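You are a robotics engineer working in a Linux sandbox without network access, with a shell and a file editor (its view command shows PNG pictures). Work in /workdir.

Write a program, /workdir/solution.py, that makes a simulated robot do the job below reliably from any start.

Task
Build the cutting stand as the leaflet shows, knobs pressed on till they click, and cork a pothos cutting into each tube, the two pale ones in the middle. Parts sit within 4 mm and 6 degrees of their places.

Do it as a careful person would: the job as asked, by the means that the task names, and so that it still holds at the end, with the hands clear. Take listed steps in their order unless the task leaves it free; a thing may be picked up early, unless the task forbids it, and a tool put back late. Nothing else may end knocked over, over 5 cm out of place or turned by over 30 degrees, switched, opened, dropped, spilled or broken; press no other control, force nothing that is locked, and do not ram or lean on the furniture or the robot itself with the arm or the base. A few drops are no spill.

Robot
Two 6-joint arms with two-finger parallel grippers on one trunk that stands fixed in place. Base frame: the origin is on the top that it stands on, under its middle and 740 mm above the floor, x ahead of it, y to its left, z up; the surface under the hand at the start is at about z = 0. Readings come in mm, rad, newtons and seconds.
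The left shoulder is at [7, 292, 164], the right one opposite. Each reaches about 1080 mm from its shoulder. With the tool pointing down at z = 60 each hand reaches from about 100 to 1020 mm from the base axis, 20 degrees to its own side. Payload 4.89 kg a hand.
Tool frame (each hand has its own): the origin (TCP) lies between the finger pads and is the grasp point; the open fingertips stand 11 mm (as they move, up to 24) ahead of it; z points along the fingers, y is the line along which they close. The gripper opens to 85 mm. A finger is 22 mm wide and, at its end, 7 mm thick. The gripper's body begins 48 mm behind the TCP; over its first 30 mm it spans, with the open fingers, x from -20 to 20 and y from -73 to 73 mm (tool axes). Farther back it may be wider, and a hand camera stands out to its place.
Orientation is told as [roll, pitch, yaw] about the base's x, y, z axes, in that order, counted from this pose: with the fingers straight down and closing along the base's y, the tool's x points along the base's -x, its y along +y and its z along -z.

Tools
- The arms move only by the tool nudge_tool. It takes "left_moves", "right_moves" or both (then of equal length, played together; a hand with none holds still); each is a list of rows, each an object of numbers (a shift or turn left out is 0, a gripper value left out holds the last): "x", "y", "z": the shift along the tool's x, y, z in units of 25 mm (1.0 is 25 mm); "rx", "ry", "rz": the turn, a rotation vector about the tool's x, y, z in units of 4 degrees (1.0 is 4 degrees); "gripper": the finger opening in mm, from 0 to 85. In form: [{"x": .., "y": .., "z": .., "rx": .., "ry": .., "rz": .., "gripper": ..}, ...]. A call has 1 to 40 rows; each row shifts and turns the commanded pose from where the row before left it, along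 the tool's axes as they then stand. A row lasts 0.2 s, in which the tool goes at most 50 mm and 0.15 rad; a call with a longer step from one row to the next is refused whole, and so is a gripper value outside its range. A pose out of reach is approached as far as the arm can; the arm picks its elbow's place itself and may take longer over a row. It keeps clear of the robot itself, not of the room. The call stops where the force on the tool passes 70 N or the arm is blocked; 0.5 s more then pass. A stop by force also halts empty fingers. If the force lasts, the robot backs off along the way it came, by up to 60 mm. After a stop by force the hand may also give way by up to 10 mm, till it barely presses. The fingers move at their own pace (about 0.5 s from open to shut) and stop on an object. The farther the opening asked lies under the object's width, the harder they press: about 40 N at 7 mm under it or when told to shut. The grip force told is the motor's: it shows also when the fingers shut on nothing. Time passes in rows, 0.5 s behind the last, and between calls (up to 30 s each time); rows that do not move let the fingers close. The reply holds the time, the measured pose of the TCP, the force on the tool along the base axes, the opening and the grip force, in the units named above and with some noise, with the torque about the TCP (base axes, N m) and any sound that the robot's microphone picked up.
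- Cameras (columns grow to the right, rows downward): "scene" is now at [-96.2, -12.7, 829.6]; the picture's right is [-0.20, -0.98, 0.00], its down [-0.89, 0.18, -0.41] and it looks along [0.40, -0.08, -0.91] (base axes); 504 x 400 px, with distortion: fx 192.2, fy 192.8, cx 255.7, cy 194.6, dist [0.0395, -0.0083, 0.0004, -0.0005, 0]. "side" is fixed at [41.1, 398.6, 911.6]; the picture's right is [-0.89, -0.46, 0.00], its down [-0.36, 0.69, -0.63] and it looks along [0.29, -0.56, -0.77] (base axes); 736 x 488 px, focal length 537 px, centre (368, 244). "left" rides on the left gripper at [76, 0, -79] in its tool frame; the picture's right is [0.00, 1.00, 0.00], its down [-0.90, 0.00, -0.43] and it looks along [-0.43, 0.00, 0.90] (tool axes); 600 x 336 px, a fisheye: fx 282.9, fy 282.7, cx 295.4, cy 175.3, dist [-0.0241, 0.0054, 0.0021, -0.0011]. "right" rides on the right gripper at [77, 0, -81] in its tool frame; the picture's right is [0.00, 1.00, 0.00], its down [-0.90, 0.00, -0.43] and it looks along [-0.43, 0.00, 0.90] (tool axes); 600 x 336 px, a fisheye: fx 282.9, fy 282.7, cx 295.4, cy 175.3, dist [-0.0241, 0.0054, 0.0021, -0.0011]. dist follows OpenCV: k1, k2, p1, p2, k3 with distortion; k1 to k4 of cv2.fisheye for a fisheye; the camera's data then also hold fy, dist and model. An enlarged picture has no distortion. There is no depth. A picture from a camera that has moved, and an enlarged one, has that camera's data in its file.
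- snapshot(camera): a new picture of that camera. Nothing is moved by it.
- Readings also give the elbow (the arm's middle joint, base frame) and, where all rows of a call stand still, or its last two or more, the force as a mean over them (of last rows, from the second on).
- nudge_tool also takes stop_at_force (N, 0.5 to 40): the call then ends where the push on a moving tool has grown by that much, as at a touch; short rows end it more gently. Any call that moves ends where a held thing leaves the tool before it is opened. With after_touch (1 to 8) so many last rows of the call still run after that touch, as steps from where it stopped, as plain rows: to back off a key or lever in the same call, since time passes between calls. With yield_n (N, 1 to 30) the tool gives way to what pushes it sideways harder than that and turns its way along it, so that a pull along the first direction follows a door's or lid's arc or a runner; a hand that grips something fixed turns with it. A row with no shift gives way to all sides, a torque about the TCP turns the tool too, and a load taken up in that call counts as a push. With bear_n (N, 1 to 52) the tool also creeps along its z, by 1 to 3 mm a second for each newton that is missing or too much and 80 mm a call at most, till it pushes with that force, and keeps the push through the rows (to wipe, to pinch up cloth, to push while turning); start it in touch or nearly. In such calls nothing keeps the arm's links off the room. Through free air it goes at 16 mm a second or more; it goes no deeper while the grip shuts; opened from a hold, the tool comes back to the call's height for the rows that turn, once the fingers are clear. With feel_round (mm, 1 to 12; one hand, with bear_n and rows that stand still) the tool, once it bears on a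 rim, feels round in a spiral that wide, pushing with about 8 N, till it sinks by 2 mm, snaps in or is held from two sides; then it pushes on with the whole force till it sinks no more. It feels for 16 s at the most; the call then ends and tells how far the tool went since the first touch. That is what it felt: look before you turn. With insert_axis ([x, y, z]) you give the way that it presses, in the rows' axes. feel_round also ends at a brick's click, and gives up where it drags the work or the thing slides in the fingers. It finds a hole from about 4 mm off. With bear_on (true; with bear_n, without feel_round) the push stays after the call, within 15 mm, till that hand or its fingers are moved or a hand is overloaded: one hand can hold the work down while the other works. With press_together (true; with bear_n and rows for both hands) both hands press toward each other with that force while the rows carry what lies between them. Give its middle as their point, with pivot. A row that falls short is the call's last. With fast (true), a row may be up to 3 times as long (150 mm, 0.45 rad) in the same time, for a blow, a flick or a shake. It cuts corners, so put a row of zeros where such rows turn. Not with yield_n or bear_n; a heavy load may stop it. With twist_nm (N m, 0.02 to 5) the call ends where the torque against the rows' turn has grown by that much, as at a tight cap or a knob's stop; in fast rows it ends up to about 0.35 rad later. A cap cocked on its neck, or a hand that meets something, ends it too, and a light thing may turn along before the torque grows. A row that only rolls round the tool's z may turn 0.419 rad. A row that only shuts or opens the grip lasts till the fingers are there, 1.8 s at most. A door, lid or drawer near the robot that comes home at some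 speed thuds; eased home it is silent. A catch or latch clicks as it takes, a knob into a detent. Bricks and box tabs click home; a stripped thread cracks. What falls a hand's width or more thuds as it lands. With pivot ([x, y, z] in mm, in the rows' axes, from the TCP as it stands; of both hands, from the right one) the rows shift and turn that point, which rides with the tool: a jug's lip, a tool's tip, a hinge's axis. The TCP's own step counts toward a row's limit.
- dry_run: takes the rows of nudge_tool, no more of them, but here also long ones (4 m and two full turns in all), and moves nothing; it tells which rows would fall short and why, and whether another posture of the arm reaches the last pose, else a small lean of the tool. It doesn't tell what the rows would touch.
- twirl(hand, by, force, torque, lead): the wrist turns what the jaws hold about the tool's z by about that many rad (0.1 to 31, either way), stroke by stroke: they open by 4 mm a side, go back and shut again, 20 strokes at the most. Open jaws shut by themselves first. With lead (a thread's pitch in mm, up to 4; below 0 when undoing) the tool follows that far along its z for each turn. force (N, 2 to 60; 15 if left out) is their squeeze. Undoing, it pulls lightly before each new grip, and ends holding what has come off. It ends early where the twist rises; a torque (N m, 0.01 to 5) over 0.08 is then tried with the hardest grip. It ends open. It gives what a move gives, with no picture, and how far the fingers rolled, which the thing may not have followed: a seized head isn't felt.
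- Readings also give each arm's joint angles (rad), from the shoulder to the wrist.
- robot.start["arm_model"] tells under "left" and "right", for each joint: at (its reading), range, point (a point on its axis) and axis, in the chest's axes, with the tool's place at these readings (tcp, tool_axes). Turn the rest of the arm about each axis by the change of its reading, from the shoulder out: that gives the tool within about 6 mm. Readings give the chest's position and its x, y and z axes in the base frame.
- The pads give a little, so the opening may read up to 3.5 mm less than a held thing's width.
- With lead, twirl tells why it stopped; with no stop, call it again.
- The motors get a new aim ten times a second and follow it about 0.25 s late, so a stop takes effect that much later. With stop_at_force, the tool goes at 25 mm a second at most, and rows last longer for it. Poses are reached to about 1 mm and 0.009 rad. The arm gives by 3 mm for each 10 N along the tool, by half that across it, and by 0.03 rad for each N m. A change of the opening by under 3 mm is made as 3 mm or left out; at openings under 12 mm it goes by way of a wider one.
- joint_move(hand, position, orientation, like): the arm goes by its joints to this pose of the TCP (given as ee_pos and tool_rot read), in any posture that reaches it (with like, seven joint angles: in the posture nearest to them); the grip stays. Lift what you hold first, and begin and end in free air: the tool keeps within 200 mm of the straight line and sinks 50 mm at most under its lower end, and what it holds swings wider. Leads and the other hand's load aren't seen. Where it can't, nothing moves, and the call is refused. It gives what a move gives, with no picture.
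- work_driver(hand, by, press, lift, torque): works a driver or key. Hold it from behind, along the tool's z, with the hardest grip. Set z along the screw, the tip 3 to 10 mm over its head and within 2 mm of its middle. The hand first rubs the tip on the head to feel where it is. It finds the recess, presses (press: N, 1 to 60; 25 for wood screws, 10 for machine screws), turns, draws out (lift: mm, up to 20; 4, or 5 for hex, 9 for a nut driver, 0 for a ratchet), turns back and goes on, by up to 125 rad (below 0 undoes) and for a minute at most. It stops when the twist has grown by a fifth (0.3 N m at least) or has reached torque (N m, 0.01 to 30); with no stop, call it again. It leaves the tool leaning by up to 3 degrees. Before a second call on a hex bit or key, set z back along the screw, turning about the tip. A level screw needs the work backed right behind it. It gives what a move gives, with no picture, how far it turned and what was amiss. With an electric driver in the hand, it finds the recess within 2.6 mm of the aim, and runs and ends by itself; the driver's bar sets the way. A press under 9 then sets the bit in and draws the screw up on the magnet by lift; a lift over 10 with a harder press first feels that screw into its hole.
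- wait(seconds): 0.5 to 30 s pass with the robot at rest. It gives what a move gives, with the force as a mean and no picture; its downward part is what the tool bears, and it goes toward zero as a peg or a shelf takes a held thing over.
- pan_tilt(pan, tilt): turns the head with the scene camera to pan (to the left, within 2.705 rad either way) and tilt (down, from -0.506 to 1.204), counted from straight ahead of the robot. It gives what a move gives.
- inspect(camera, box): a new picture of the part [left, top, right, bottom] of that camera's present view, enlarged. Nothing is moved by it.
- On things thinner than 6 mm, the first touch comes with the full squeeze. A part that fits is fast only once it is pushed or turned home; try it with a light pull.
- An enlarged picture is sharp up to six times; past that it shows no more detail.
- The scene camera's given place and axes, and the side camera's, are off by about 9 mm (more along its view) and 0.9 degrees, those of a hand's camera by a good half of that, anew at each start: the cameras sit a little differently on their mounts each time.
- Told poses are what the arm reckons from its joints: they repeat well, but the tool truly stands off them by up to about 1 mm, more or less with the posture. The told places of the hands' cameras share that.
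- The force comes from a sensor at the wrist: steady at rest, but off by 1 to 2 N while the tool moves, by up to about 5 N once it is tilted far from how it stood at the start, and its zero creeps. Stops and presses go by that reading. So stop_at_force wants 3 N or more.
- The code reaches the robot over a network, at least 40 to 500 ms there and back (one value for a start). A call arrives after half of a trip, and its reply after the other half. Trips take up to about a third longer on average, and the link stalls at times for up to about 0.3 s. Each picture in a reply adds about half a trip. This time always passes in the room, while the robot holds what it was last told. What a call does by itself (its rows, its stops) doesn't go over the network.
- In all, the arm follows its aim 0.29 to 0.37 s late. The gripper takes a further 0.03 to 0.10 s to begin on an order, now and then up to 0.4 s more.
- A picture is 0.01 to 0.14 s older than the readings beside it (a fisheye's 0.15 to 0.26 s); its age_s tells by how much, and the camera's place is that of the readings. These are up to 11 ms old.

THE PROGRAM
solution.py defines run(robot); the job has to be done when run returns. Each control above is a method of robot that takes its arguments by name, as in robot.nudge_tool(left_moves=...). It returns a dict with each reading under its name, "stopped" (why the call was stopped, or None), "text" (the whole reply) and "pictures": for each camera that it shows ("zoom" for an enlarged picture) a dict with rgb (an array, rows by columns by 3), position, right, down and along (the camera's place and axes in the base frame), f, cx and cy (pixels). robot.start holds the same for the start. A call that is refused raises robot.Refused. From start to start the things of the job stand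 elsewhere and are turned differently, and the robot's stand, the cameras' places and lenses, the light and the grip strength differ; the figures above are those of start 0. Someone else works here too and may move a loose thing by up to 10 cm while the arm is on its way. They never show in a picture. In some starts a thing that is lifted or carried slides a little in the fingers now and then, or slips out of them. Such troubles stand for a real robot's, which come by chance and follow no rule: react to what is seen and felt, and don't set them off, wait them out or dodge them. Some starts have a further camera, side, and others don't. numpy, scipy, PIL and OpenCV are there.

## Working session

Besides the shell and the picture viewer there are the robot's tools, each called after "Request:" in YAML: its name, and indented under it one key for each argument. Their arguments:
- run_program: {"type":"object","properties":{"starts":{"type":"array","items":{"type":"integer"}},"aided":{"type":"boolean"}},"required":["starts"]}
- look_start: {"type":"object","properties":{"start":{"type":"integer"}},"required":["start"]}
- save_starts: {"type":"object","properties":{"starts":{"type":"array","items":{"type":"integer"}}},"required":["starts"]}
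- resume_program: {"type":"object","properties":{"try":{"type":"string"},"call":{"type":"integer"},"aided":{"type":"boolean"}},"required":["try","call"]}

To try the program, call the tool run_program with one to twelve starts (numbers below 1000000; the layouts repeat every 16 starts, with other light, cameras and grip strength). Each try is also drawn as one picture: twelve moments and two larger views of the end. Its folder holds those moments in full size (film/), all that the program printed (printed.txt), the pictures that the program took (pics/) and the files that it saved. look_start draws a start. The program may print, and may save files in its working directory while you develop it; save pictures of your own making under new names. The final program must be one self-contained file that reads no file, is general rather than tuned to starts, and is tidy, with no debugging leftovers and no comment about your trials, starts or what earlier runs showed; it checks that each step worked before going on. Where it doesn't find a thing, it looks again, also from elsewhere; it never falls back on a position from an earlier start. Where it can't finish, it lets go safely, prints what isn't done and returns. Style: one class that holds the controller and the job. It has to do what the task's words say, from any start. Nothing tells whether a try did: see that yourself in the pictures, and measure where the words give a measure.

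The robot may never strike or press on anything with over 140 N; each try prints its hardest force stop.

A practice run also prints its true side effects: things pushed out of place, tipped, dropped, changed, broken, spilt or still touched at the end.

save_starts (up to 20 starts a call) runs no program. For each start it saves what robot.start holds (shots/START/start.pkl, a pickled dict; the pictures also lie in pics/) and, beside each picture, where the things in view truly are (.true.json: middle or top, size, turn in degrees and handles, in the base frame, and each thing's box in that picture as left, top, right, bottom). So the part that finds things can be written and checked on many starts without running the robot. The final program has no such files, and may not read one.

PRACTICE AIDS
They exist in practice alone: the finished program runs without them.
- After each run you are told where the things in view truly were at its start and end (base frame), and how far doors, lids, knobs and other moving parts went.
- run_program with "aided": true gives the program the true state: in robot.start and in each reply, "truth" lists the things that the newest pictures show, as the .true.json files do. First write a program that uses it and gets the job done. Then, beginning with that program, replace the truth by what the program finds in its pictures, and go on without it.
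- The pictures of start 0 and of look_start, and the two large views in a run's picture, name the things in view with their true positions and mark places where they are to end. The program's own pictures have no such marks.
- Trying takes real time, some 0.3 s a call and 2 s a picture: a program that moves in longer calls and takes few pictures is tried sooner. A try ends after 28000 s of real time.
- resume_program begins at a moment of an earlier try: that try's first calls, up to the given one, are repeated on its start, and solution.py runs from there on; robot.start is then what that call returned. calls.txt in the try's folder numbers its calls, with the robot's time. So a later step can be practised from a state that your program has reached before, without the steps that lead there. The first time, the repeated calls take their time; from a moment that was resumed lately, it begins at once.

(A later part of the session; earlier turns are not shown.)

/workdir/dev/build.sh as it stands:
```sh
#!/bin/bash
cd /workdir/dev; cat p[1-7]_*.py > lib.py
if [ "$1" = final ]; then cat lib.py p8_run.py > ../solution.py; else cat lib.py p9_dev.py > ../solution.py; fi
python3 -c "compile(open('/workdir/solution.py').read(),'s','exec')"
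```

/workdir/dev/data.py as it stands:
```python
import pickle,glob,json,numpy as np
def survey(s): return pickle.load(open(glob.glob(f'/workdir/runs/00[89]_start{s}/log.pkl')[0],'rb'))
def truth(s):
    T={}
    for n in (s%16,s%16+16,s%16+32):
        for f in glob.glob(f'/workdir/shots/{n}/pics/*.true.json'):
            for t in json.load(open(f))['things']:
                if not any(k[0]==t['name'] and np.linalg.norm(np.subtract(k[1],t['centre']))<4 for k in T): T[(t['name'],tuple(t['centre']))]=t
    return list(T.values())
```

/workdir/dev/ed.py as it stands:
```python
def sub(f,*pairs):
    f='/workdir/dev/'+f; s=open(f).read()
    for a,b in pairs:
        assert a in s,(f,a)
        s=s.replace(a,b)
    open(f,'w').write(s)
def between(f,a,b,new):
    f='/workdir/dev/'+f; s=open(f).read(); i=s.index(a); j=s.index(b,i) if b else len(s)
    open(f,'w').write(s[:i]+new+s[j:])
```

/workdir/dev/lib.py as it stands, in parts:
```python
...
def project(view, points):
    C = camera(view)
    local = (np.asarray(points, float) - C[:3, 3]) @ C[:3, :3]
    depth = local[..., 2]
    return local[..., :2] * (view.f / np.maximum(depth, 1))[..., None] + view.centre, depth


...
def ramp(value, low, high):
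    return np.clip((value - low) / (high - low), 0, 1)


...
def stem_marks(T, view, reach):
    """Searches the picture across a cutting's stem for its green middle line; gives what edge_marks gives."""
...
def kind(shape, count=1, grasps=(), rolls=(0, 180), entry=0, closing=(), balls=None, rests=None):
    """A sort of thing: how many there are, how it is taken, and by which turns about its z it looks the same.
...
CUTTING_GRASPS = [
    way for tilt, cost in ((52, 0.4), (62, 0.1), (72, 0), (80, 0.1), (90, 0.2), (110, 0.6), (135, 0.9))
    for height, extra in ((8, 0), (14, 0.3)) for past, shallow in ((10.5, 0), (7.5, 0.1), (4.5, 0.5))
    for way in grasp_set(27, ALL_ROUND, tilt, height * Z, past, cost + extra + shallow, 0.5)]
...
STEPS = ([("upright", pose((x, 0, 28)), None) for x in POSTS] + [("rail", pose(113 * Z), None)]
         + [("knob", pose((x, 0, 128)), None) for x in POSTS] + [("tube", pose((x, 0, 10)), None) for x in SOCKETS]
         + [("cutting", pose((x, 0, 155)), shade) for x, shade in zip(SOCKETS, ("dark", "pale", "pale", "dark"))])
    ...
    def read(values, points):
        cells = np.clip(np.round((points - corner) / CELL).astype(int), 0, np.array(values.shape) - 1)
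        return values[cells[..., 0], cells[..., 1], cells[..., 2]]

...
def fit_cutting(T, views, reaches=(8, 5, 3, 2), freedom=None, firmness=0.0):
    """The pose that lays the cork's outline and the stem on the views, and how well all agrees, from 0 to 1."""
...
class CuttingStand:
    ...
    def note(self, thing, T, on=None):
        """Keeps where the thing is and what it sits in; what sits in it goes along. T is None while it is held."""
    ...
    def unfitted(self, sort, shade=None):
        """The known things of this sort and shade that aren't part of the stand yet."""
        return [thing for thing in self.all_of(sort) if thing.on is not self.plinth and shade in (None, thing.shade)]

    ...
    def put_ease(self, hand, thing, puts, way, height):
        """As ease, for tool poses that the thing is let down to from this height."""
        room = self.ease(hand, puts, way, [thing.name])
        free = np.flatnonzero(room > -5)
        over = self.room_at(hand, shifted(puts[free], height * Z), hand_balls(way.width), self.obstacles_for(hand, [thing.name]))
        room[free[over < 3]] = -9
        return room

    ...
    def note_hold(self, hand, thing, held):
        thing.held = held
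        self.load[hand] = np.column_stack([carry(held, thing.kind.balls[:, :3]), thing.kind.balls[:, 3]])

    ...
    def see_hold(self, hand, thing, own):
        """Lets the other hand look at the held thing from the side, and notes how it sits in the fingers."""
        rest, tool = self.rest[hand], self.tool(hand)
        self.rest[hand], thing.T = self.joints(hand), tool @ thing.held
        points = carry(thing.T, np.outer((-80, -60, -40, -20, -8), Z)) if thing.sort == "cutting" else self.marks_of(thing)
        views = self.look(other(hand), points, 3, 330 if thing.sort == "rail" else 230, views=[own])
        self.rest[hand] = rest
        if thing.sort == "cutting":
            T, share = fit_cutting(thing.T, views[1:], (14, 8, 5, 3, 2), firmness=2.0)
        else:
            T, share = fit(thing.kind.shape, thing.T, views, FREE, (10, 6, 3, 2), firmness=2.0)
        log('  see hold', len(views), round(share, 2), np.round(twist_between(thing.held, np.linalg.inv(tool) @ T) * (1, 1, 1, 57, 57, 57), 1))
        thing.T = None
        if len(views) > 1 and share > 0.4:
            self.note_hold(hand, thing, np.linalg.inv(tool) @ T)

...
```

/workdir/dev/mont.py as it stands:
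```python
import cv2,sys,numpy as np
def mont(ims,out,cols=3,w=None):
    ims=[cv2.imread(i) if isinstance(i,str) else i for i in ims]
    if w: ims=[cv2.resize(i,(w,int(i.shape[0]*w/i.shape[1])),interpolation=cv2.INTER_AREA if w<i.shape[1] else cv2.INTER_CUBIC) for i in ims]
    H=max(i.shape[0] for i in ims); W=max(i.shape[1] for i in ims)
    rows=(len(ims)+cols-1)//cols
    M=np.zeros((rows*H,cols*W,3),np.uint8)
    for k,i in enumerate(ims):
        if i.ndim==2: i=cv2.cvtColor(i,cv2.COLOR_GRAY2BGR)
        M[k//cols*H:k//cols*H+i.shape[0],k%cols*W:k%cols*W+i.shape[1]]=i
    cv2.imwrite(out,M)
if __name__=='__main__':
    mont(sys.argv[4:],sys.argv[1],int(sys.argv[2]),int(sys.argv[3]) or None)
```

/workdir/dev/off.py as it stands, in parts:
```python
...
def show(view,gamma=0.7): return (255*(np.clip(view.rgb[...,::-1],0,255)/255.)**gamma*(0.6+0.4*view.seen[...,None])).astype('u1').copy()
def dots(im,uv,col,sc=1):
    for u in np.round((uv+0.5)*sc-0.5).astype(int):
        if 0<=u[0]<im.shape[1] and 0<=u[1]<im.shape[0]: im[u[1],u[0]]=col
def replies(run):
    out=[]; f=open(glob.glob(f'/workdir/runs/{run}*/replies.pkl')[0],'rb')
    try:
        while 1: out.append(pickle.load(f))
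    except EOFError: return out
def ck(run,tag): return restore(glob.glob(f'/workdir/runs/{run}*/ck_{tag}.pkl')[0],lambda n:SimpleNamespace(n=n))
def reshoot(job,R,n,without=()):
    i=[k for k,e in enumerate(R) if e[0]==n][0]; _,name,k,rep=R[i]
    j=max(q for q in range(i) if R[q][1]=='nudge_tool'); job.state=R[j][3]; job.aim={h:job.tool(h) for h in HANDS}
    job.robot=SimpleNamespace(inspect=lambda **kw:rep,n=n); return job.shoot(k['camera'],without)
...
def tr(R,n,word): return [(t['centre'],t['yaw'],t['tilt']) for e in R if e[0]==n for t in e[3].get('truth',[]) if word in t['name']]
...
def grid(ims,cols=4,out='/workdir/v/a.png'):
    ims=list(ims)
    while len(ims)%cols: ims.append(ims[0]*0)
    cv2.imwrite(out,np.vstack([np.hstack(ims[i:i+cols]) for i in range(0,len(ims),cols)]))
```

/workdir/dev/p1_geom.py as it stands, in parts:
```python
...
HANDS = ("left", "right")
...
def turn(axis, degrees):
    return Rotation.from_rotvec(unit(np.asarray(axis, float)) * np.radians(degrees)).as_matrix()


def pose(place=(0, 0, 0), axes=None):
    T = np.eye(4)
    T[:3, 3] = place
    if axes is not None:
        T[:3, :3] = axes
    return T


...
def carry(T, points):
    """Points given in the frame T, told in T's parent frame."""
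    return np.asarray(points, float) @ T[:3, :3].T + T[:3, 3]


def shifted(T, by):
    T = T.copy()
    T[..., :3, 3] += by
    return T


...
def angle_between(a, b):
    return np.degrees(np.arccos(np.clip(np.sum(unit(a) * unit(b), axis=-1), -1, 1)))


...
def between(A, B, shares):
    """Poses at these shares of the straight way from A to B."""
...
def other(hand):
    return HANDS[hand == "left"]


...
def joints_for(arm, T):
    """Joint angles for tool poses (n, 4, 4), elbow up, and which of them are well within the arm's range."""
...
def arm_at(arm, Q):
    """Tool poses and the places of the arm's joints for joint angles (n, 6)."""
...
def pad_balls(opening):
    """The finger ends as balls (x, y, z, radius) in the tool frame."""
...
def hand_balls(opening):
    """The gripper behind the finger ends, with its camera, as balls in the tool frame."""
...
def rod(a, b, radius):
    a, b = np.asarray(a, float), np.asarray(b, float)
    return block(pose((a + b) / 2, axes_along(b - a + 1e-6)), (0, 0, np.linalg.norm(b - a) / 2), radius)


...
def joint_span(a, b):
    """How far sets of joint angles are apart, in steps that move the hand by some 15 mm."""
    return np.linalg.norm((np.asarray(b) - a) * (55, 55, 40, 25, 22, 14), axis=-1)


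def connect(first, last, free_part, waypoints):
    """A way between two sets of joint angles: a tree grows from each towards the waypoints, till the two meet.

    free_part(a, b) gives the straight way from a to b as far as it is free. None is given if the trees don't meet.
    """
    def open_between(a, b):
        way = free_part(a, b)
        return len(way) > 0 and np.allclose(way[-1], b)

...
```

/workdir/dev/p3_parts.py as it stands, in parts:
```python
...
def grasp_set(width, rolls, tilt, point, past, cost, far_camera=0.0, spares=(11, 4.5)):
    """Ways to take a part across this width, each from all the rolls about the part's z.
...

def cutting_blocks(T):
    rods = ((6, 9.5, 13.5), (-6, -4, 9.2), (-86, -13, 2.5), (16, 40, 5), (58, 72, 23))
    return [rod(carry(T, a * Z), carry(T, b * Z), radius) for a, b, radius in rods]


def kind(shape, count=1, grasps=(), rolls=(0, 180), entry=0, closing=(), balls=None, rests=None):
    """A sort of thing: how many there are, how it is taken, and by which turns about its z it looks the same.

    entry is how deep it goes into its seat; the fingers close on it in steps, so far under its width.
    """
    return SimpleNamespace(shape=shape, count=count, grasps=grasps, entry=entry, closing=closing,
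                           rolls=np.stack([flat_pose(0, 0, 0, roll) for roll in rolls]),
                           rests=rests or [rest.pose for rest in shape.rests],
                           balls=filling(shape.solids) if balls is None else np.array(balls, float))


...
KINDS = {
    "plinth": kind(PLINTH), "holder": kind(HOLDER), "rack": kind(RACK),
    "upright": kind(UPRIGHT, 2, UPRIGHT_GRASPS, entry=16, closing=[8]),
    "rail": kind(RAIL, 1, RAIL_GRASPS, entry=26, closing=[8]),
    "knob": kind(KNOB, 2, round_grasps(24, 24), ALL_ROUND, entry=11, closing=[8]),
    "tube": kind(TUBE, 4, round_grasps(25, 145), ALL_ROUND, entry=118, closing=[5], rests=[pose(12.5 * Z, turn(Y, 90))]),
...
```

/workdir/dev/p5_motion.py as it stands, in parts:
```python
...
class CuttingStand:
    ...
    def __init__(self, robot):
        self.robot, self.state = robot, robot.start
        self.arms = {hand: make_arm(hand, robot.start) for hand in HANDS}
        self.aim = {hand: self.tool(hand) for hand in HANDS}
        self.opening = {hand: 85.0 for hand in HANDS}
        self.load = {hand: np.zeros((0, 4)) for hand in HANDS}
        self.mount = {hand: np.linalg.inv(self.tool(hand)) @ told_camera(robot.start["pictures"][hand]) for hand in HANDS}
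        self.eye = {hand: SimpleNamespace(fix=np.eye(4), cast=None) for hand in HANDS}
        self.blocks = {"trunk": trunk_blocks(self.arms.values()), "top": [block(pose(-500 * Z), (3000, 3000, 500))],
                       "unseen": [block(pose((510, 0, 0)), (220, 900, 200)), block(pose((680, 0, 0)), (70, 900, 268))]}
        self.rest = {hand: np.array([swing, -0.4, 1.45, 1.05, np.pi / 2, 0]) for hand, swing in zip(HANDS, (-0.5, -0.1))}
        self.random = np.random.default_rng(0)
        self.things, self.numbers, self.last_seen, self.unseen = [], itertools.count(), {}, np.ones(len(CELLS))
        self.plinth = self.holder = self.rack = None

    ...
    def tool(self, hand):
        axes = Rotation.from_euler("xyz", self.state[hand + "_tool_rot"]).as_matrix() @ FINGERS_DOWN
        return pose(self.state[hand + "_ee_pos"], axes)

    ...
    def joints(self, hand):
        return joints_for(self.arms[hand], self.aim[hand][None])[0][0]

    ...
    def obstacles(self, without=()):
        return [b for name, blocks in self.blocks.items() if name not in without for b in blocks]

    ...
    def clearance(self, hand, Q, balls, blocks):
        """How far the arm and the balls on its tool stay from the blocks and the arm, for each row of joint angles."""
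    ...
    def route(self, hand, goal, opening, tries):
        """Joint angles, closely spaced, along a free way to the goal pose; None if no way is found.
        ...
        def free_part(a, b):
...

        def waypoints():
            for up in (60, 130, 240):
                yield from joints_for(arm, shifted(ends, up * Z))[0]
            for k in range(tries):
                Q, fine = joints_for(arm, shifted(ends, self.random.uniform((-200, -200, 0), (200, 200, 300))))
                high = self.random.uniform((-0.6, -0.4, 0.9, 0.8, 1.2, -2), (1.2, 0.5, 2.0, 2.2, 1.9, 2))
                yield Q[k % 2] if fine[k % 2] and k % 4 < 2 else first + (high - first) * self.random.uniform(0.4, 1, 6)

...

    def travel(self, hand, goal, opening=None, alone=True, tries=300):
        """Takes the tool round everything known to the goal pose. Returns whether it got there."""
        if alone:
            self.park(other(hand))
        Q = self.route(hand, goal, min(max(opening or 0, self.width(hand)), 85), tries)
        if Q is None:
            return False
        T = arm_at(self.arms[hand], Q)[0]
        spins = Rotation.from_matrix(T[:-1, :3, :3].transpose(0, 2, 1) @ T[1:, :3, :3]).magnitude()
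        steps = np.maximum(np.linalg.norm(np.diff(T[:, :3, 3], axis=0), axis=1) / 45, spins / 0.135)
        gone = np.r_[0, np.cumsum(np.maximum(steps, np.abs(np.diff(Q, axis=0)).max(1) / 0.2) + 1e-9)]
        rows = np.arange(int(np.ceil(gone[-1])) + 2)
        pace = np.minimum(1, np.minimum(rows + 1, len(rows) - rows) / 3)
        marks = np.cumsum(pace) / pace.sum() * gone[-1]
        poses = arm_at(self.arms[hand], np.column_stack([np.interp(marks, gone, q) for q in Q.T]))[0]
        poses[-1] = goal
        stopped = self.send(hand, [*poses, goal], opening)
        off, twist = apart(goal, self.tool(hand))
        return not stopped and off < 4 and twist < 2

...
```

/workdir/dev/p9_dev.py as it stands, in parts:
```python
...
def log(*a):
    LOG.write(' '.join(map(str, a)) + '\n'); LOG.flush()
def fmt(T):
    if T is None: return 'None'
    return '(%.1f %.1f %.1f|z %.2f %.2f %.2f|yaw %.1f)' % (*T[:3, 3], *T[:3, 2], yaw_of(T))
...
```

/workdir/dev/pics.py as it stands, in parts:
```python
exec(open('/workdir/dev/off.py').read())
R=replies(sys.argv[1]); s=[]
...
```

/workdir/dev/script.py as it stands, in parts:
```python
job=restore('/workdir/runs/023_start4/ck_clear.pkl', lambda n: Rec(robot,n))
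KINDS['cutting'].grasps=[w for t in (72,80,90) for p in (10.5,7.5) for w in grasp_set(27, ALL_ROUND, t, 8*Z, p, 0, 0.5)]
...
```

```bash
cd /workdir; cat > /tmp/e.py <<'E'
exec(open('/workdir/dev/ed.py').read())
between('p5_motion.py','        def waypoints():','    def travel(self','''        def waypoint(turns, corner):
            """Above the ends at first; then near the corner, or on the way from it to a posture with the hand high."""
            T = arm_at(arm, corner[None])[0]
            by = (60, 140, 260)[turns] * Z if turns < 3 else self.random.uniform((-120, -120, -20), (120, 120, 160))
            (near,), (fine,) = joints_for(arm, shifted(T, by))
            high = self.random.uniform((-0.6, -0.4, 0.9, 0.8, 1.2, -2), (1.2, 0.5, 2.0, 2.2, 1.9, 2))
            return near if fine and (turns < 3 or turns % 2) else corner + (high - corner) * self.random.uniform(0.2, 1, 6)

        return connect(first, last, free_part, waypoint, tries) if reached and rooms[1] > -3 else None

''')
between('p1_geom.py','def connect(',None,'''def connect(first, last, free_part, waypoint, tries):
    """A way between two sets of joint angles: a tree of corners grows from each, till the two meet; else None.

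    free_part(a, b) gives the straight way from a to b as far as it is free; waypoint tells where to grow to.
    """
    def open_between(a, b):
        way = free_part(a, b)
        return len(way) > 0 and np.allclose(way[-1], b)

    def nearest(tree, target):
        return [tree[k] for k in np.argsort(joint_span([branch[-1] for branch in tree], target))]

    def shortened(corners):
        corners = [q for a, b in zip(corners, corners[1:]) for q in np.linspace(a, b, 3)[:-1]] + corners[-1:]
        kept = corners[:1]
        while len(corners) > 1:
            corners = corners[next((k for k in range(len(corners) - 1, 1, -1) if open_between(corners[0], corners[k])), 1):]
            kept.append(corners[0])
        return kept

    trees, corners = ([[first]], [[last]]), [first, last] if open_between(first, last) else None
    for turns, side in itertools.product(range(tries), (0, 1)):
        if corners:
            break
        target = waypoint(turns, trees[side][(turns > 2) * turns * 7919 % len(trees[side])][-1])
        branch = nearest(trees[side], target)[0]
        way = free_part(branch[-1], target)
        if len(way) > 3:
            branch = [*branch, way[-1 if np.allclose(way[-1], target) else -3]]
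            trees[side].append(branch)
            met = next((b for b in nearest(trees[1 - side], branch[-1])[:2] if open_between(branch[-1], b[-1])), None)
            corners = met and shortened(shortened(branch + met[::-1])[::-1])[::2 * side - 1]
    return corners and np.vstack([np.linspace(a, b, int(joint_span(a, b)) + 2) for a, b in zip(corners, corners[1:])])
''')
sub('p5_motion.py',("[swing, -0.4, 1.45, 1.05, np.pi / 2, 0]","[swing, -0.45, 1.25, 0.8, np.pi / 2, 0]"),("tries=300","tries=200"))
E
python3 /tmp/e.py; ./dev/build.sh
cat > /tmp/b.py <<'E'
exec(open('/workdir/dev/off.py').read())
import re
R=replies('023_start4'); job=ck('023_start4','s11')
L=[l for l in open(glob.glob('runs/023_start4/log.txt')[0]) if 'HOLD0 cutting 14' in l]
thing=[t for t in job.things if t.name=='cutting 14'][0]; job.note(thing,None)
for new in (0,1):
 for l in L[1:7]:
    n=int(l.split()[3]); held=np.eye(4); held[:3]=np.array(eval(l[l.index('['):])).reshape(3,4)
    job.state=[e for e in R if e[0]==n+1][0][3]; job.aim={h:job.tool(h) for h in HANDS}
    hand='left' if n>620 else 'right'; job.load={h:np.zeros((0,4)) for h in HANDS}; job.note_hold(hand,thing,held)
    if new:
        job.rest={h: np.array([swing, -0.45, 1.25, 0.8, np.pi / 2, 0]) for h, swing in zip(HANDS, (-0.5, -0.1))}
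        o=other(hand); job.aim[o]=arm_at(job.arms[o],job.rest[o][None])[0][0]
    way=CUTTING_GRASPS[0]; seat=STEPS[12][1]
    puts=job.plinth.T@seat@thing.kind.rolls@np.linalg.inv(held)
    room=job.put_ease(hand,thing,puts,way,102)
    best = np.argmax(room - 0.3 * np.abs(joints_for(job.arms[hand], puts)[0] - job.joints(hand)).sum(1) ** 0.5)
    g=shifted(puts[best],102*Z); out=[]
    for k in range(3):
        t=time.time(); Q=job.route(hand,g,24,200); T=None if Q is None else arm_at(job.arms[hand],Q)[0]
        if Q is not None: assert np.allclose(Q[0],job.joints(hand))
        out.append((None if Q is None else (len(Q),round(joint_span(Q[0],Q[-1])),int(T[:,2,3].max())),round(time.time()-t,2)))
    print(n,out)
for h in HANDS: print(fmt(arm_at(job.arms[h],job.rest[h][None])[0][0]),arm_at(job.arms[h],job.rest[h][None])[1].fore,job.clearance(h,job.rest[h][None],np.vstack([pad_balls(85),hand_balls(85)]),job.obstacles()))
E
python3 /tmp/b.py
```

```text
607 [((110, 86, 320), 0.33), ((114, 86, 392), 0.47), ((107, 86, 393), 0.28)]
686 [(None, 8.27), (None, 7.87), (None, 7.5)]
706 [(None, 7.21), ((146, 140, 285), 0.28), ((149, 140, 400), 0.49)]
725 [((162, 128, 344), 7.86), (None, 6.64), (None, 7.29)]
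744 [((154, 116, 542), 5.1), ((171, 116, 393), 2.8), (None, 7.42)]
764 [((136, 118, 345), 2.77), (None, 7.83), ((141, 118, 354), 2.24)]
607 [((101, 86, 387), 0.27), ((116, 86, 370), 0.39), ((141, 86, 399), 0.23)]
686 [((155, 149, 277), 0.25), ((155, 149, 328), 0.19), ((157, 149, 282), 0.61)]
706 [((147, 140, 323), 0.65), ((144, 140, 293), 1.02), ((145, 140, 291), 0.18)]
725 [((139, 128, 312), 0.39), ((139, 128, 312), 0.64), ((140, 128, 299), 0.51)]
744 [((134, 116, 337), 0.18), ((134, 116, 337), 0.18), ((134, 116, 337), 0.19)]
764 [((128, 118, 305), 0.17), ((128, 118, 305), 0.16), ((128, 118, 305), 0.16)]
(296.5 396.7 577.9|z 0.00 -0.00 -1.00|yaw -151.4) [[144.57547495 466.30379254 819.83377195]] [93.97227526]
(268.8 -306.2 577.9|z 0.00 0.00 -1.00|yaw 174.3) [[ 155.89369089 -429.52146203  819.89904076]] [89.55347549]
```

```bash
cd /workdir; cat > /tmp/b.py <<'E'
exec(open('/workdir/dev/off.py').read())
for run,tags in (('023_start5',('s8','s9','s10')),('023_start4',('s8','s9','s11'))):
  R=replies(run); txt=open(glob.glob(f'runs/{run}/log.txt')[0]).read().split('\n')
  for i,l in enumerate(txt):
    if l.startswith('  HOLD cutting') and 'see hold' in txt[i+2]:
        n=int(l.split()[3]); held=np.eye(4); held[:3]=np.array(eval(l[l.index('['):])).reshape(3,4)
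        tag=max((t for t in tags if ck(run,t).robot.n<n),key=lambda t:int(t[1:])); job=ck(run,tag)
        hand=[e for e in R if e[0]==n][0][2]['camera']
        for t in job.unfitted('cutting'): job.note(t,None)
        own=reshoot(job,R,n); tool=job.tool(hand); T0=tool@held
        views=[reshoot(job,R,m) for m in (n+2,n+4)]
        pivot=carry(T0,8*Z); out=[]; t0=time.time()
        for a in range(-45,46,15):
            S=pose(pivot,turn(tool[:3,1],a))@pose(-pivot)@T0
            T,sh=fit_cutting(S,views,(14,8,5,3,2),firmness=1.0)
            out.append((round(sh,2),round(angle_between(T[:3,2],Z))))
        print(run,n,[t for t in tr(R,n,'cutting') if t[0][2]>230],out,round(time.time()-t0,1))
E
python3 /tmp/b.py
```

```text
023_start5 322 [([355.0, -62.0, 264.0], -130.0, 0)] [(0.09, 44), (0.14, 29), (0.64, 10), (0.62, 0), (0.35, 15), (0.11, 30), (0.09, 45)] 0.2
023_start5 417 [([360.0, 3.0, 254.0], -44.0, 1)] [(0.23, 44), (0.32, 30), (0.49, 15), (0.58, 0), (0.53, 14), (0.28, 29), (0.12, 46)] 0.2
023_start5 511 [([362.0, 63.0, 255.0], -99.0, 29)] [(0.64, 42), (0.72, 29), (0.74, 15), (0.72, 2), (0.5, 14), (0.39, 30), (0.18, 47)] 0.2
023_start4 396 [([341.0, -48.0, 263.0], 20.0, 1)] [(0.16, 46), (0.06, 29), (0.65, 2), (0.66, 1), (0.68, 3), (0.09, 29), (0.07, 45)] 0.2
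023_start4 447 [([345.0, 12.0, 258.0], -66.0, 5)] [(0.08, 44), (0.07, 29), (0.51, 11), (0.53, 3), (0.5, 11), (0.36, 21), (0.06, 45)] 0.2
023_start4 611 [([353.0, 149.0, 261.0], -80.0, 2)] [(0.07, 44), (0.1, 30), (0.6, 5), (0.69, 2), (0.65, 6), (0.54, 10), (0.1, 45)] 0.2
023_start4 768 [([352.0, 149.0, 262.0], 135.0, 0)] [(0.36, 42), (0.42, 28), (0.67, 14), (0.74, 0), (0.72, 14), (0.53, 26), (0.09, 45)] 0.2
```

```bash
cd /workdir; cat > /tmp/b.py <<'E'
exec(open('/workdir/dev/off.py').read())
ims=[]
for run,tags in (('023_start5',('s8','s9','s10')),):
  R=replies(run); txt=open(glob.glob(f'runs/{run}/log.txt')[0]).read().split('\n')
  for i,l in enumerate(txt):
    if l.startswith('  HOLD cutting') and 'see hold' in txt[i+2]:
        n=int(l.split()[3]); held=np.eye(4); held[:3]=np.array(eval(l[l.index('['):])).reshape(3,4)
        tag=max((t for t in tags if ck(run,t).robot.n<n),key=lambda t:int(t[1:])); job=ck(run,tag)
        hand=[e for e in R if e[0]==n][0][2]['camera']
        for t in job.unfitted('cutting'): job.note(t,None)
        own=reshoot(job,R,n); tool=job.tool(hand); T0=tool@held
        views=[reshoot(job,R,m) for m in (n+2,n+4)]
        for v in views:
            im=show(v); m=stem_marks(T0,v,14); 
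            dots(im,project(v,carry(T0,np.outer(np.arange(-88,0),Z)))[0],(255,0,255)); 
            for u,w in zip(m.found,m.weight): cv2.circle(im,tuple(u.astype(int)),2,(0,int(255*w),255),-1)
            print(n,len(m.weight),m.weight.sum().round(1)); ims.append(im)
grid(ims,3)
E
python3 /tmp/b.py
```

```text
322 0 0.0
322 22 19.0
417 0 0.0
417 22 21.0
511 0 0.0
511 22 20.0
```

View /workdir/v/a.png

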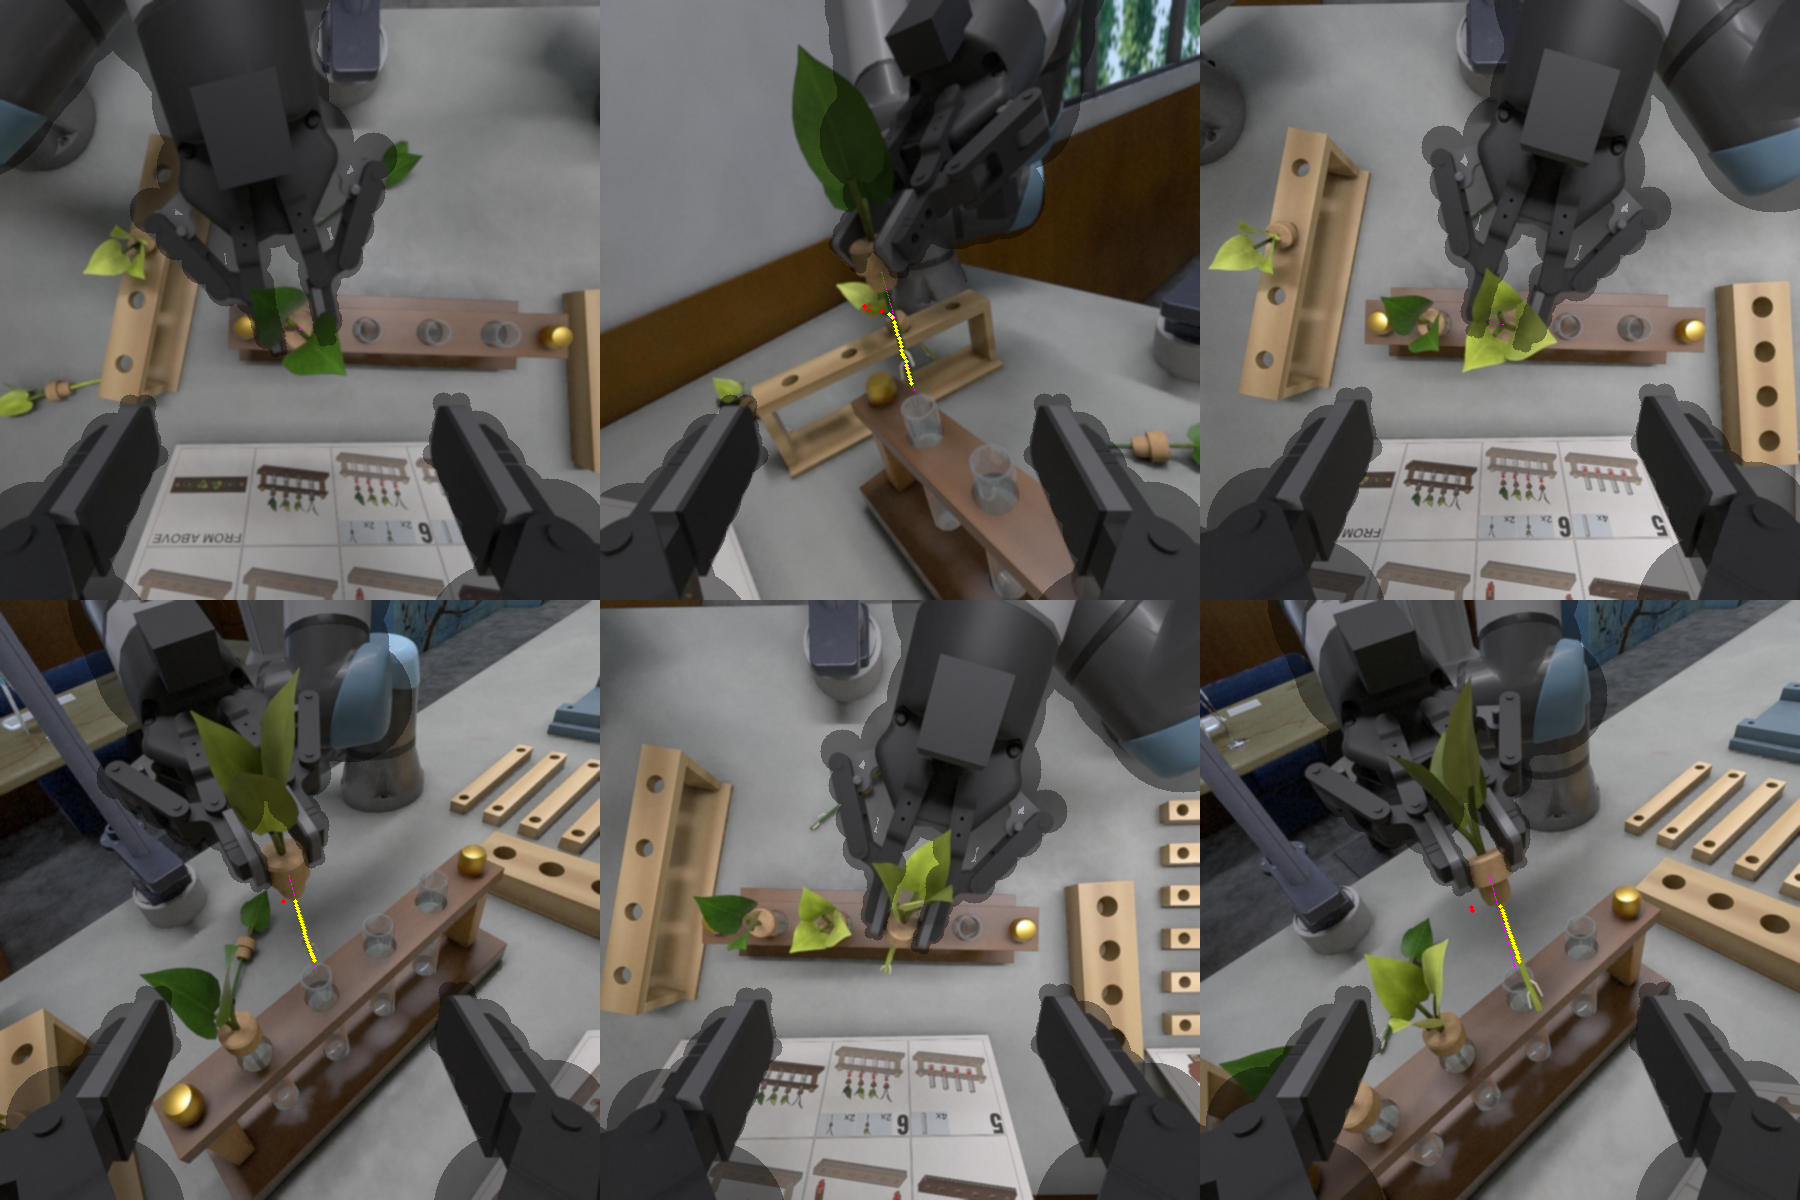

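```bash
cd /workdir; cat > /tmp/e.py <<'E'
exec(open('/workdir/dev/ed.py').read())
between('p3_parts.py','def cutting_blocks(T):','def kind(','''def cutting_blocks(T):
    """Cork, plug, stem, stalks and leaves; a cutting that lies has its widest leaves spread level."""
    rods = ((6, 9.5, 13.5), (-6, -4, 9.2), (-86, -13, 2.5), (16, 40, 5), (60, 73, 23 + 9 * ramp(T[2, 2], 0.3, 0.6)))
    return [rod(carry(T, a * Z), carry(T, b * Z), radius) for a, b, radius in rods]


''')
E
python3 /tmp/e.py; ./dev/build.sh; cat > /tmp/b.py <<'E'
exec(open('/workdir/dev/off.py').read())
for run in ('023_start4','023_start5'):
  job=ck(run,'s8')
  job.rest={h: np.array([swing, -0.45, 1.25, 0.8, np.pi / 2, 0]) for h, swing in zip(HANDS, (-0.5, -0.1))}
  for order in ((0,1,2,3),(1,2,0,3)):
    for k in range(4): job.blocks.pop(f'n{k}',None)
    for k in order:
        seat=job.plinth.T@STEPS[9+k][1]; out=[]
        for hand in HANDS:
          for tilt in (62,72,90):
            for side in (0,2):
                way=grasp_set(27,[0],tilt,8*Z,7.5,0)[side]
                puts=shifted(seat@KINDS['cutting'].rolls@way.poses[0],6*Z)
                room=job.put_ease(hand,SimpleNamespace(name='x'),puts,way,102)
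                out.append(f"{max(room.max(),-1):4.1f}/{(room>1.5).sum()}")
            out.append(' ')
          out.append('|')
        print(run,order,k,seat[:2,3].round(),' '.join(out))
        job.blocks[f'n{k}']=cutting_blocks(seat)
E
python3 /tmp/b.py
```

```text
023_start4 (0, 1, 2, 3) 0 [341. -48.]  1.8/9  1.8/11    1.5/2  1.5/1   -1.0/0 -1.0/0   |  1.9/9  1.9/10    1.5/0  1.5/1   -1.0/0  1.2/0   |
023_start4 (0, 1, 2, 3) 1 [345.  18.]  1.8/5  1.8/5    1.8/1  1.8/1   -1.0/0 -1.0/0   |  1.7/1  1.8/4   -1.0/0  1.4/0   -1.0/0 -1.0/0   |
023_start4 (0, 1, 2, 3) 2 [348.  84.]  1.7/4  1.7/5    1.8/1  1.8/1   -1.0/0 -1.0/0   |  1.6/1  1.7/1    1.0/0 -1.0/0   -1.0/0 -1.0/0   |
023_start4 (0, 1, 2, 3) 3 [352. 150.]  1.8/6  1.8/6    1.7/2  1.7/2   -1.0/0  1.1/0   |  1.7/1  1.1/0   -1.0/0 -1.0/0   -1.0/0 -1.0/0   |
023_start4 (1, 2, 0, 3) 1 [345.  18.]  1.8/7  1.8/10    1.9/1  1.9/2   -1.0/0 -1.0/0   |  1.9/8  1.9/12    1.5/1  1.5/1   -1.0/0 -1.0/0   |
023_start4 (1, 2, 0, 3) 2 [348.  84.]  1.7/4  1.7/5    1.8/1  1.8/1   -1.0/0 -1.0/0   |  1.6/1  1.7/1    1.0/0 -1.0/0   -1.0/0 -1.0/0   |
023_start4 (1, 2, 0, 3) 0 [341. -48.]  1.7/2  1.7/4    1.5/1  1.4/0   -1.0/0 -1.0/0   |  1.8/8  1.8/7    1.5/0  1.5/1   -1.0/0  1.2/0   |
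023_start4 (1, 2, 0, 3) 3 [352. 150.]  1.8/6  1.8/6    1.7/2  1.7/2   -1.0/0  1.1/0   |  1.7/1  1.1/0   -1.0/0 -1.0/0   -1.0/0 -1.0/0   |
023_start5 (0, 1, 2, 3) 0 [355. -62.]  1.8/9  1.8/9    1.5/1  1.4/0   -1.0/0 -1.0/0   |  1.8/10  1.8/12    1.5/0  1.5/0   -1.0/0 -1.0/0   |
023_start5 (0, 1, 2, 3) 1 [357.   4.]  1.7/7  1.7/6    1.8/2  1.8/1   -1.0/0 -1.0/0   |  1.6/1  1.7/4    1.1/0  1.4/0   -1.0/0 -1.0/0   |
023_start5 (0, 1, 2, 3) 2 [360.  70.]  1.7/4  1.7/6    1.8/2  1.8/2   -1.0/0 -1.0/0   |  1.6/1  1.6/1    1.1/0 -1.0/0   -1.0/0 -1.0/0   |
023_start5 (0, 1, 2, 3) 3 [362. 136.]  1.8/6  1.8/6    1.7/2  1.7/2   -1.0/0  1.1/0   |  1.6/1 -1.0/0    1.4/0 -1.0/0   -1.0/0 -1.0/0   |
023_start5 (1, 2, 0, 3) 1 [357.   4.]  1.8/10  1.8/11    1.8/2  1.8/1   -1.0/0 -1.0/0   |  1.8/8  1.8/12    1.5/1  1.5/1   -1.0/0 -1.0/0   |
023_start5 (1, 2, 0, 3) 2 [360.  70.]  1.7/4  1.7/6    1.8/2  1.8/2   -1.0/0 -1.0/0   |  1.6/1  1.6/1    1.1/0 -1.0/0   -1.0/0 -1.0/0   |
023_start5 (1, 2, 0, 3) 0 [355. -62.]  1.8/2  1.7/2    1.4/0 -1.0/0   -1.0/0 -1.0/0   |  1.8/8  1.8/7    1.5/0  1.5/0   -1.0/0 -1.0/0   |
023_start5 (1, 2, 0, 3) 3 [362. 136.]  1.8/6  1.8/6    1.7/2  1.7/2   -1.0/0  1.1/0   |  1.6/1 -1.0/0    1.4/0 -1.0/0   -1.0/0 -1.0/0   |
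```

```bash
cd /workdir; sed -i 's/((0,1,2,3),(1,2,0,3))/((3,2,1,0),)/; s/(62,72,90)/(55,62,67,72,80)/' /tmp/b.py; python3 /tmp/b.py | cut -c22-
```

```text
0) 3 [352. 150.]  1.9/13  1.9/16    1.8/8  1.8/11    1.8/7  1.8/8    1.9/3  1.9/3    1.5/1  1.5/1   |  1.9/10  1.9/11    1.7/7  1.7/5    1.6/4  1.6/3    1.4/0  1.4/0   -1.0/0 -1.0/0   |
0) 2 [348.  84.]  1.9/4  1.9/6    1.7/1  1.7/5    1.3/0  1.5/2    1.4/0  1.4/0    1.2/0  1.2/0   |  1.9/6  1.9/7    1.7/7  1.7/6    1.6/4  1.6/3    1.4/0  1.4/0    1.2/0  1.2/0   |
0) 1 [345.  18.]  1.9/3  1.9/6    1.7/1  1.7/4    1.4/0  1.6/2    1.2/0  1.5/1    1.3/0  1.2/0   |  1.9/6  1.9/8    1.8/7  1.8/8    1.7/4  1.7/4    1.5/1  1.5/1    1.2/0  1.2/0   |
0) 0 [341. -48.]  1.9/4  1.9/3    1.7/2  1.7/4    1.8/2  1.6/2    1.5/1  1.4/0   -1.0/0 -1.0/0   |  1.9/8  1.9/7    1.8/8  1.8/7    1.8/6  1.8/5    1.5/0  1.5/1    1.2/0  1.4/0   |
0) 3 [362. 136.]  1.9/14  1.9/17    1.8/8  1.8/10    1.8/6  1.8/6    1.8/3  1.8/3    1.5/1  1.5/1   |  1.9/11  1.9/11    1.8/8  1.8/6    1.6/2  1.5/1    1.4/0  1.3/0   -1.0/0 -1.0/0   |
0) 2 [360.  70.]  1.8/4  1.9/6    1.6/1  1.8/3    1.3/0  1.4/0    1.4/0  1.4/0    1.2/0  1.1/0   |  1.9/6  1.9/8    1.8/7  1.8/7    1.7/3  1.7/2    1.5/0  1.5/0   -1.0/0 -1.0/0   |
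0) 1 [357.   4.]  1.9/3  1.9/6    1.6/2  1.7/4    1.4/0  1.5/2    1.3/0  1.4/0    1.2/0  1.1/0   |  1.9/6  1.9/8    1.7/7  1.7/8    1.7/4  1.7/3    1.5/1  1.5/1    1.1/0  1.1/0   |
0) 0 [355. -62.]  1.8/3  1.9/3    1.8/2  1.7/2    1.7/3  1.2/0    1.4/0 -1.0/0   -1.0/0 -1.0/0   |  1.9/9  1.9/8    1.8/8  1.8/7    1.7/6  1.8/5    1.5/0  1.5/0    1.3/0  1.3/0   |
```

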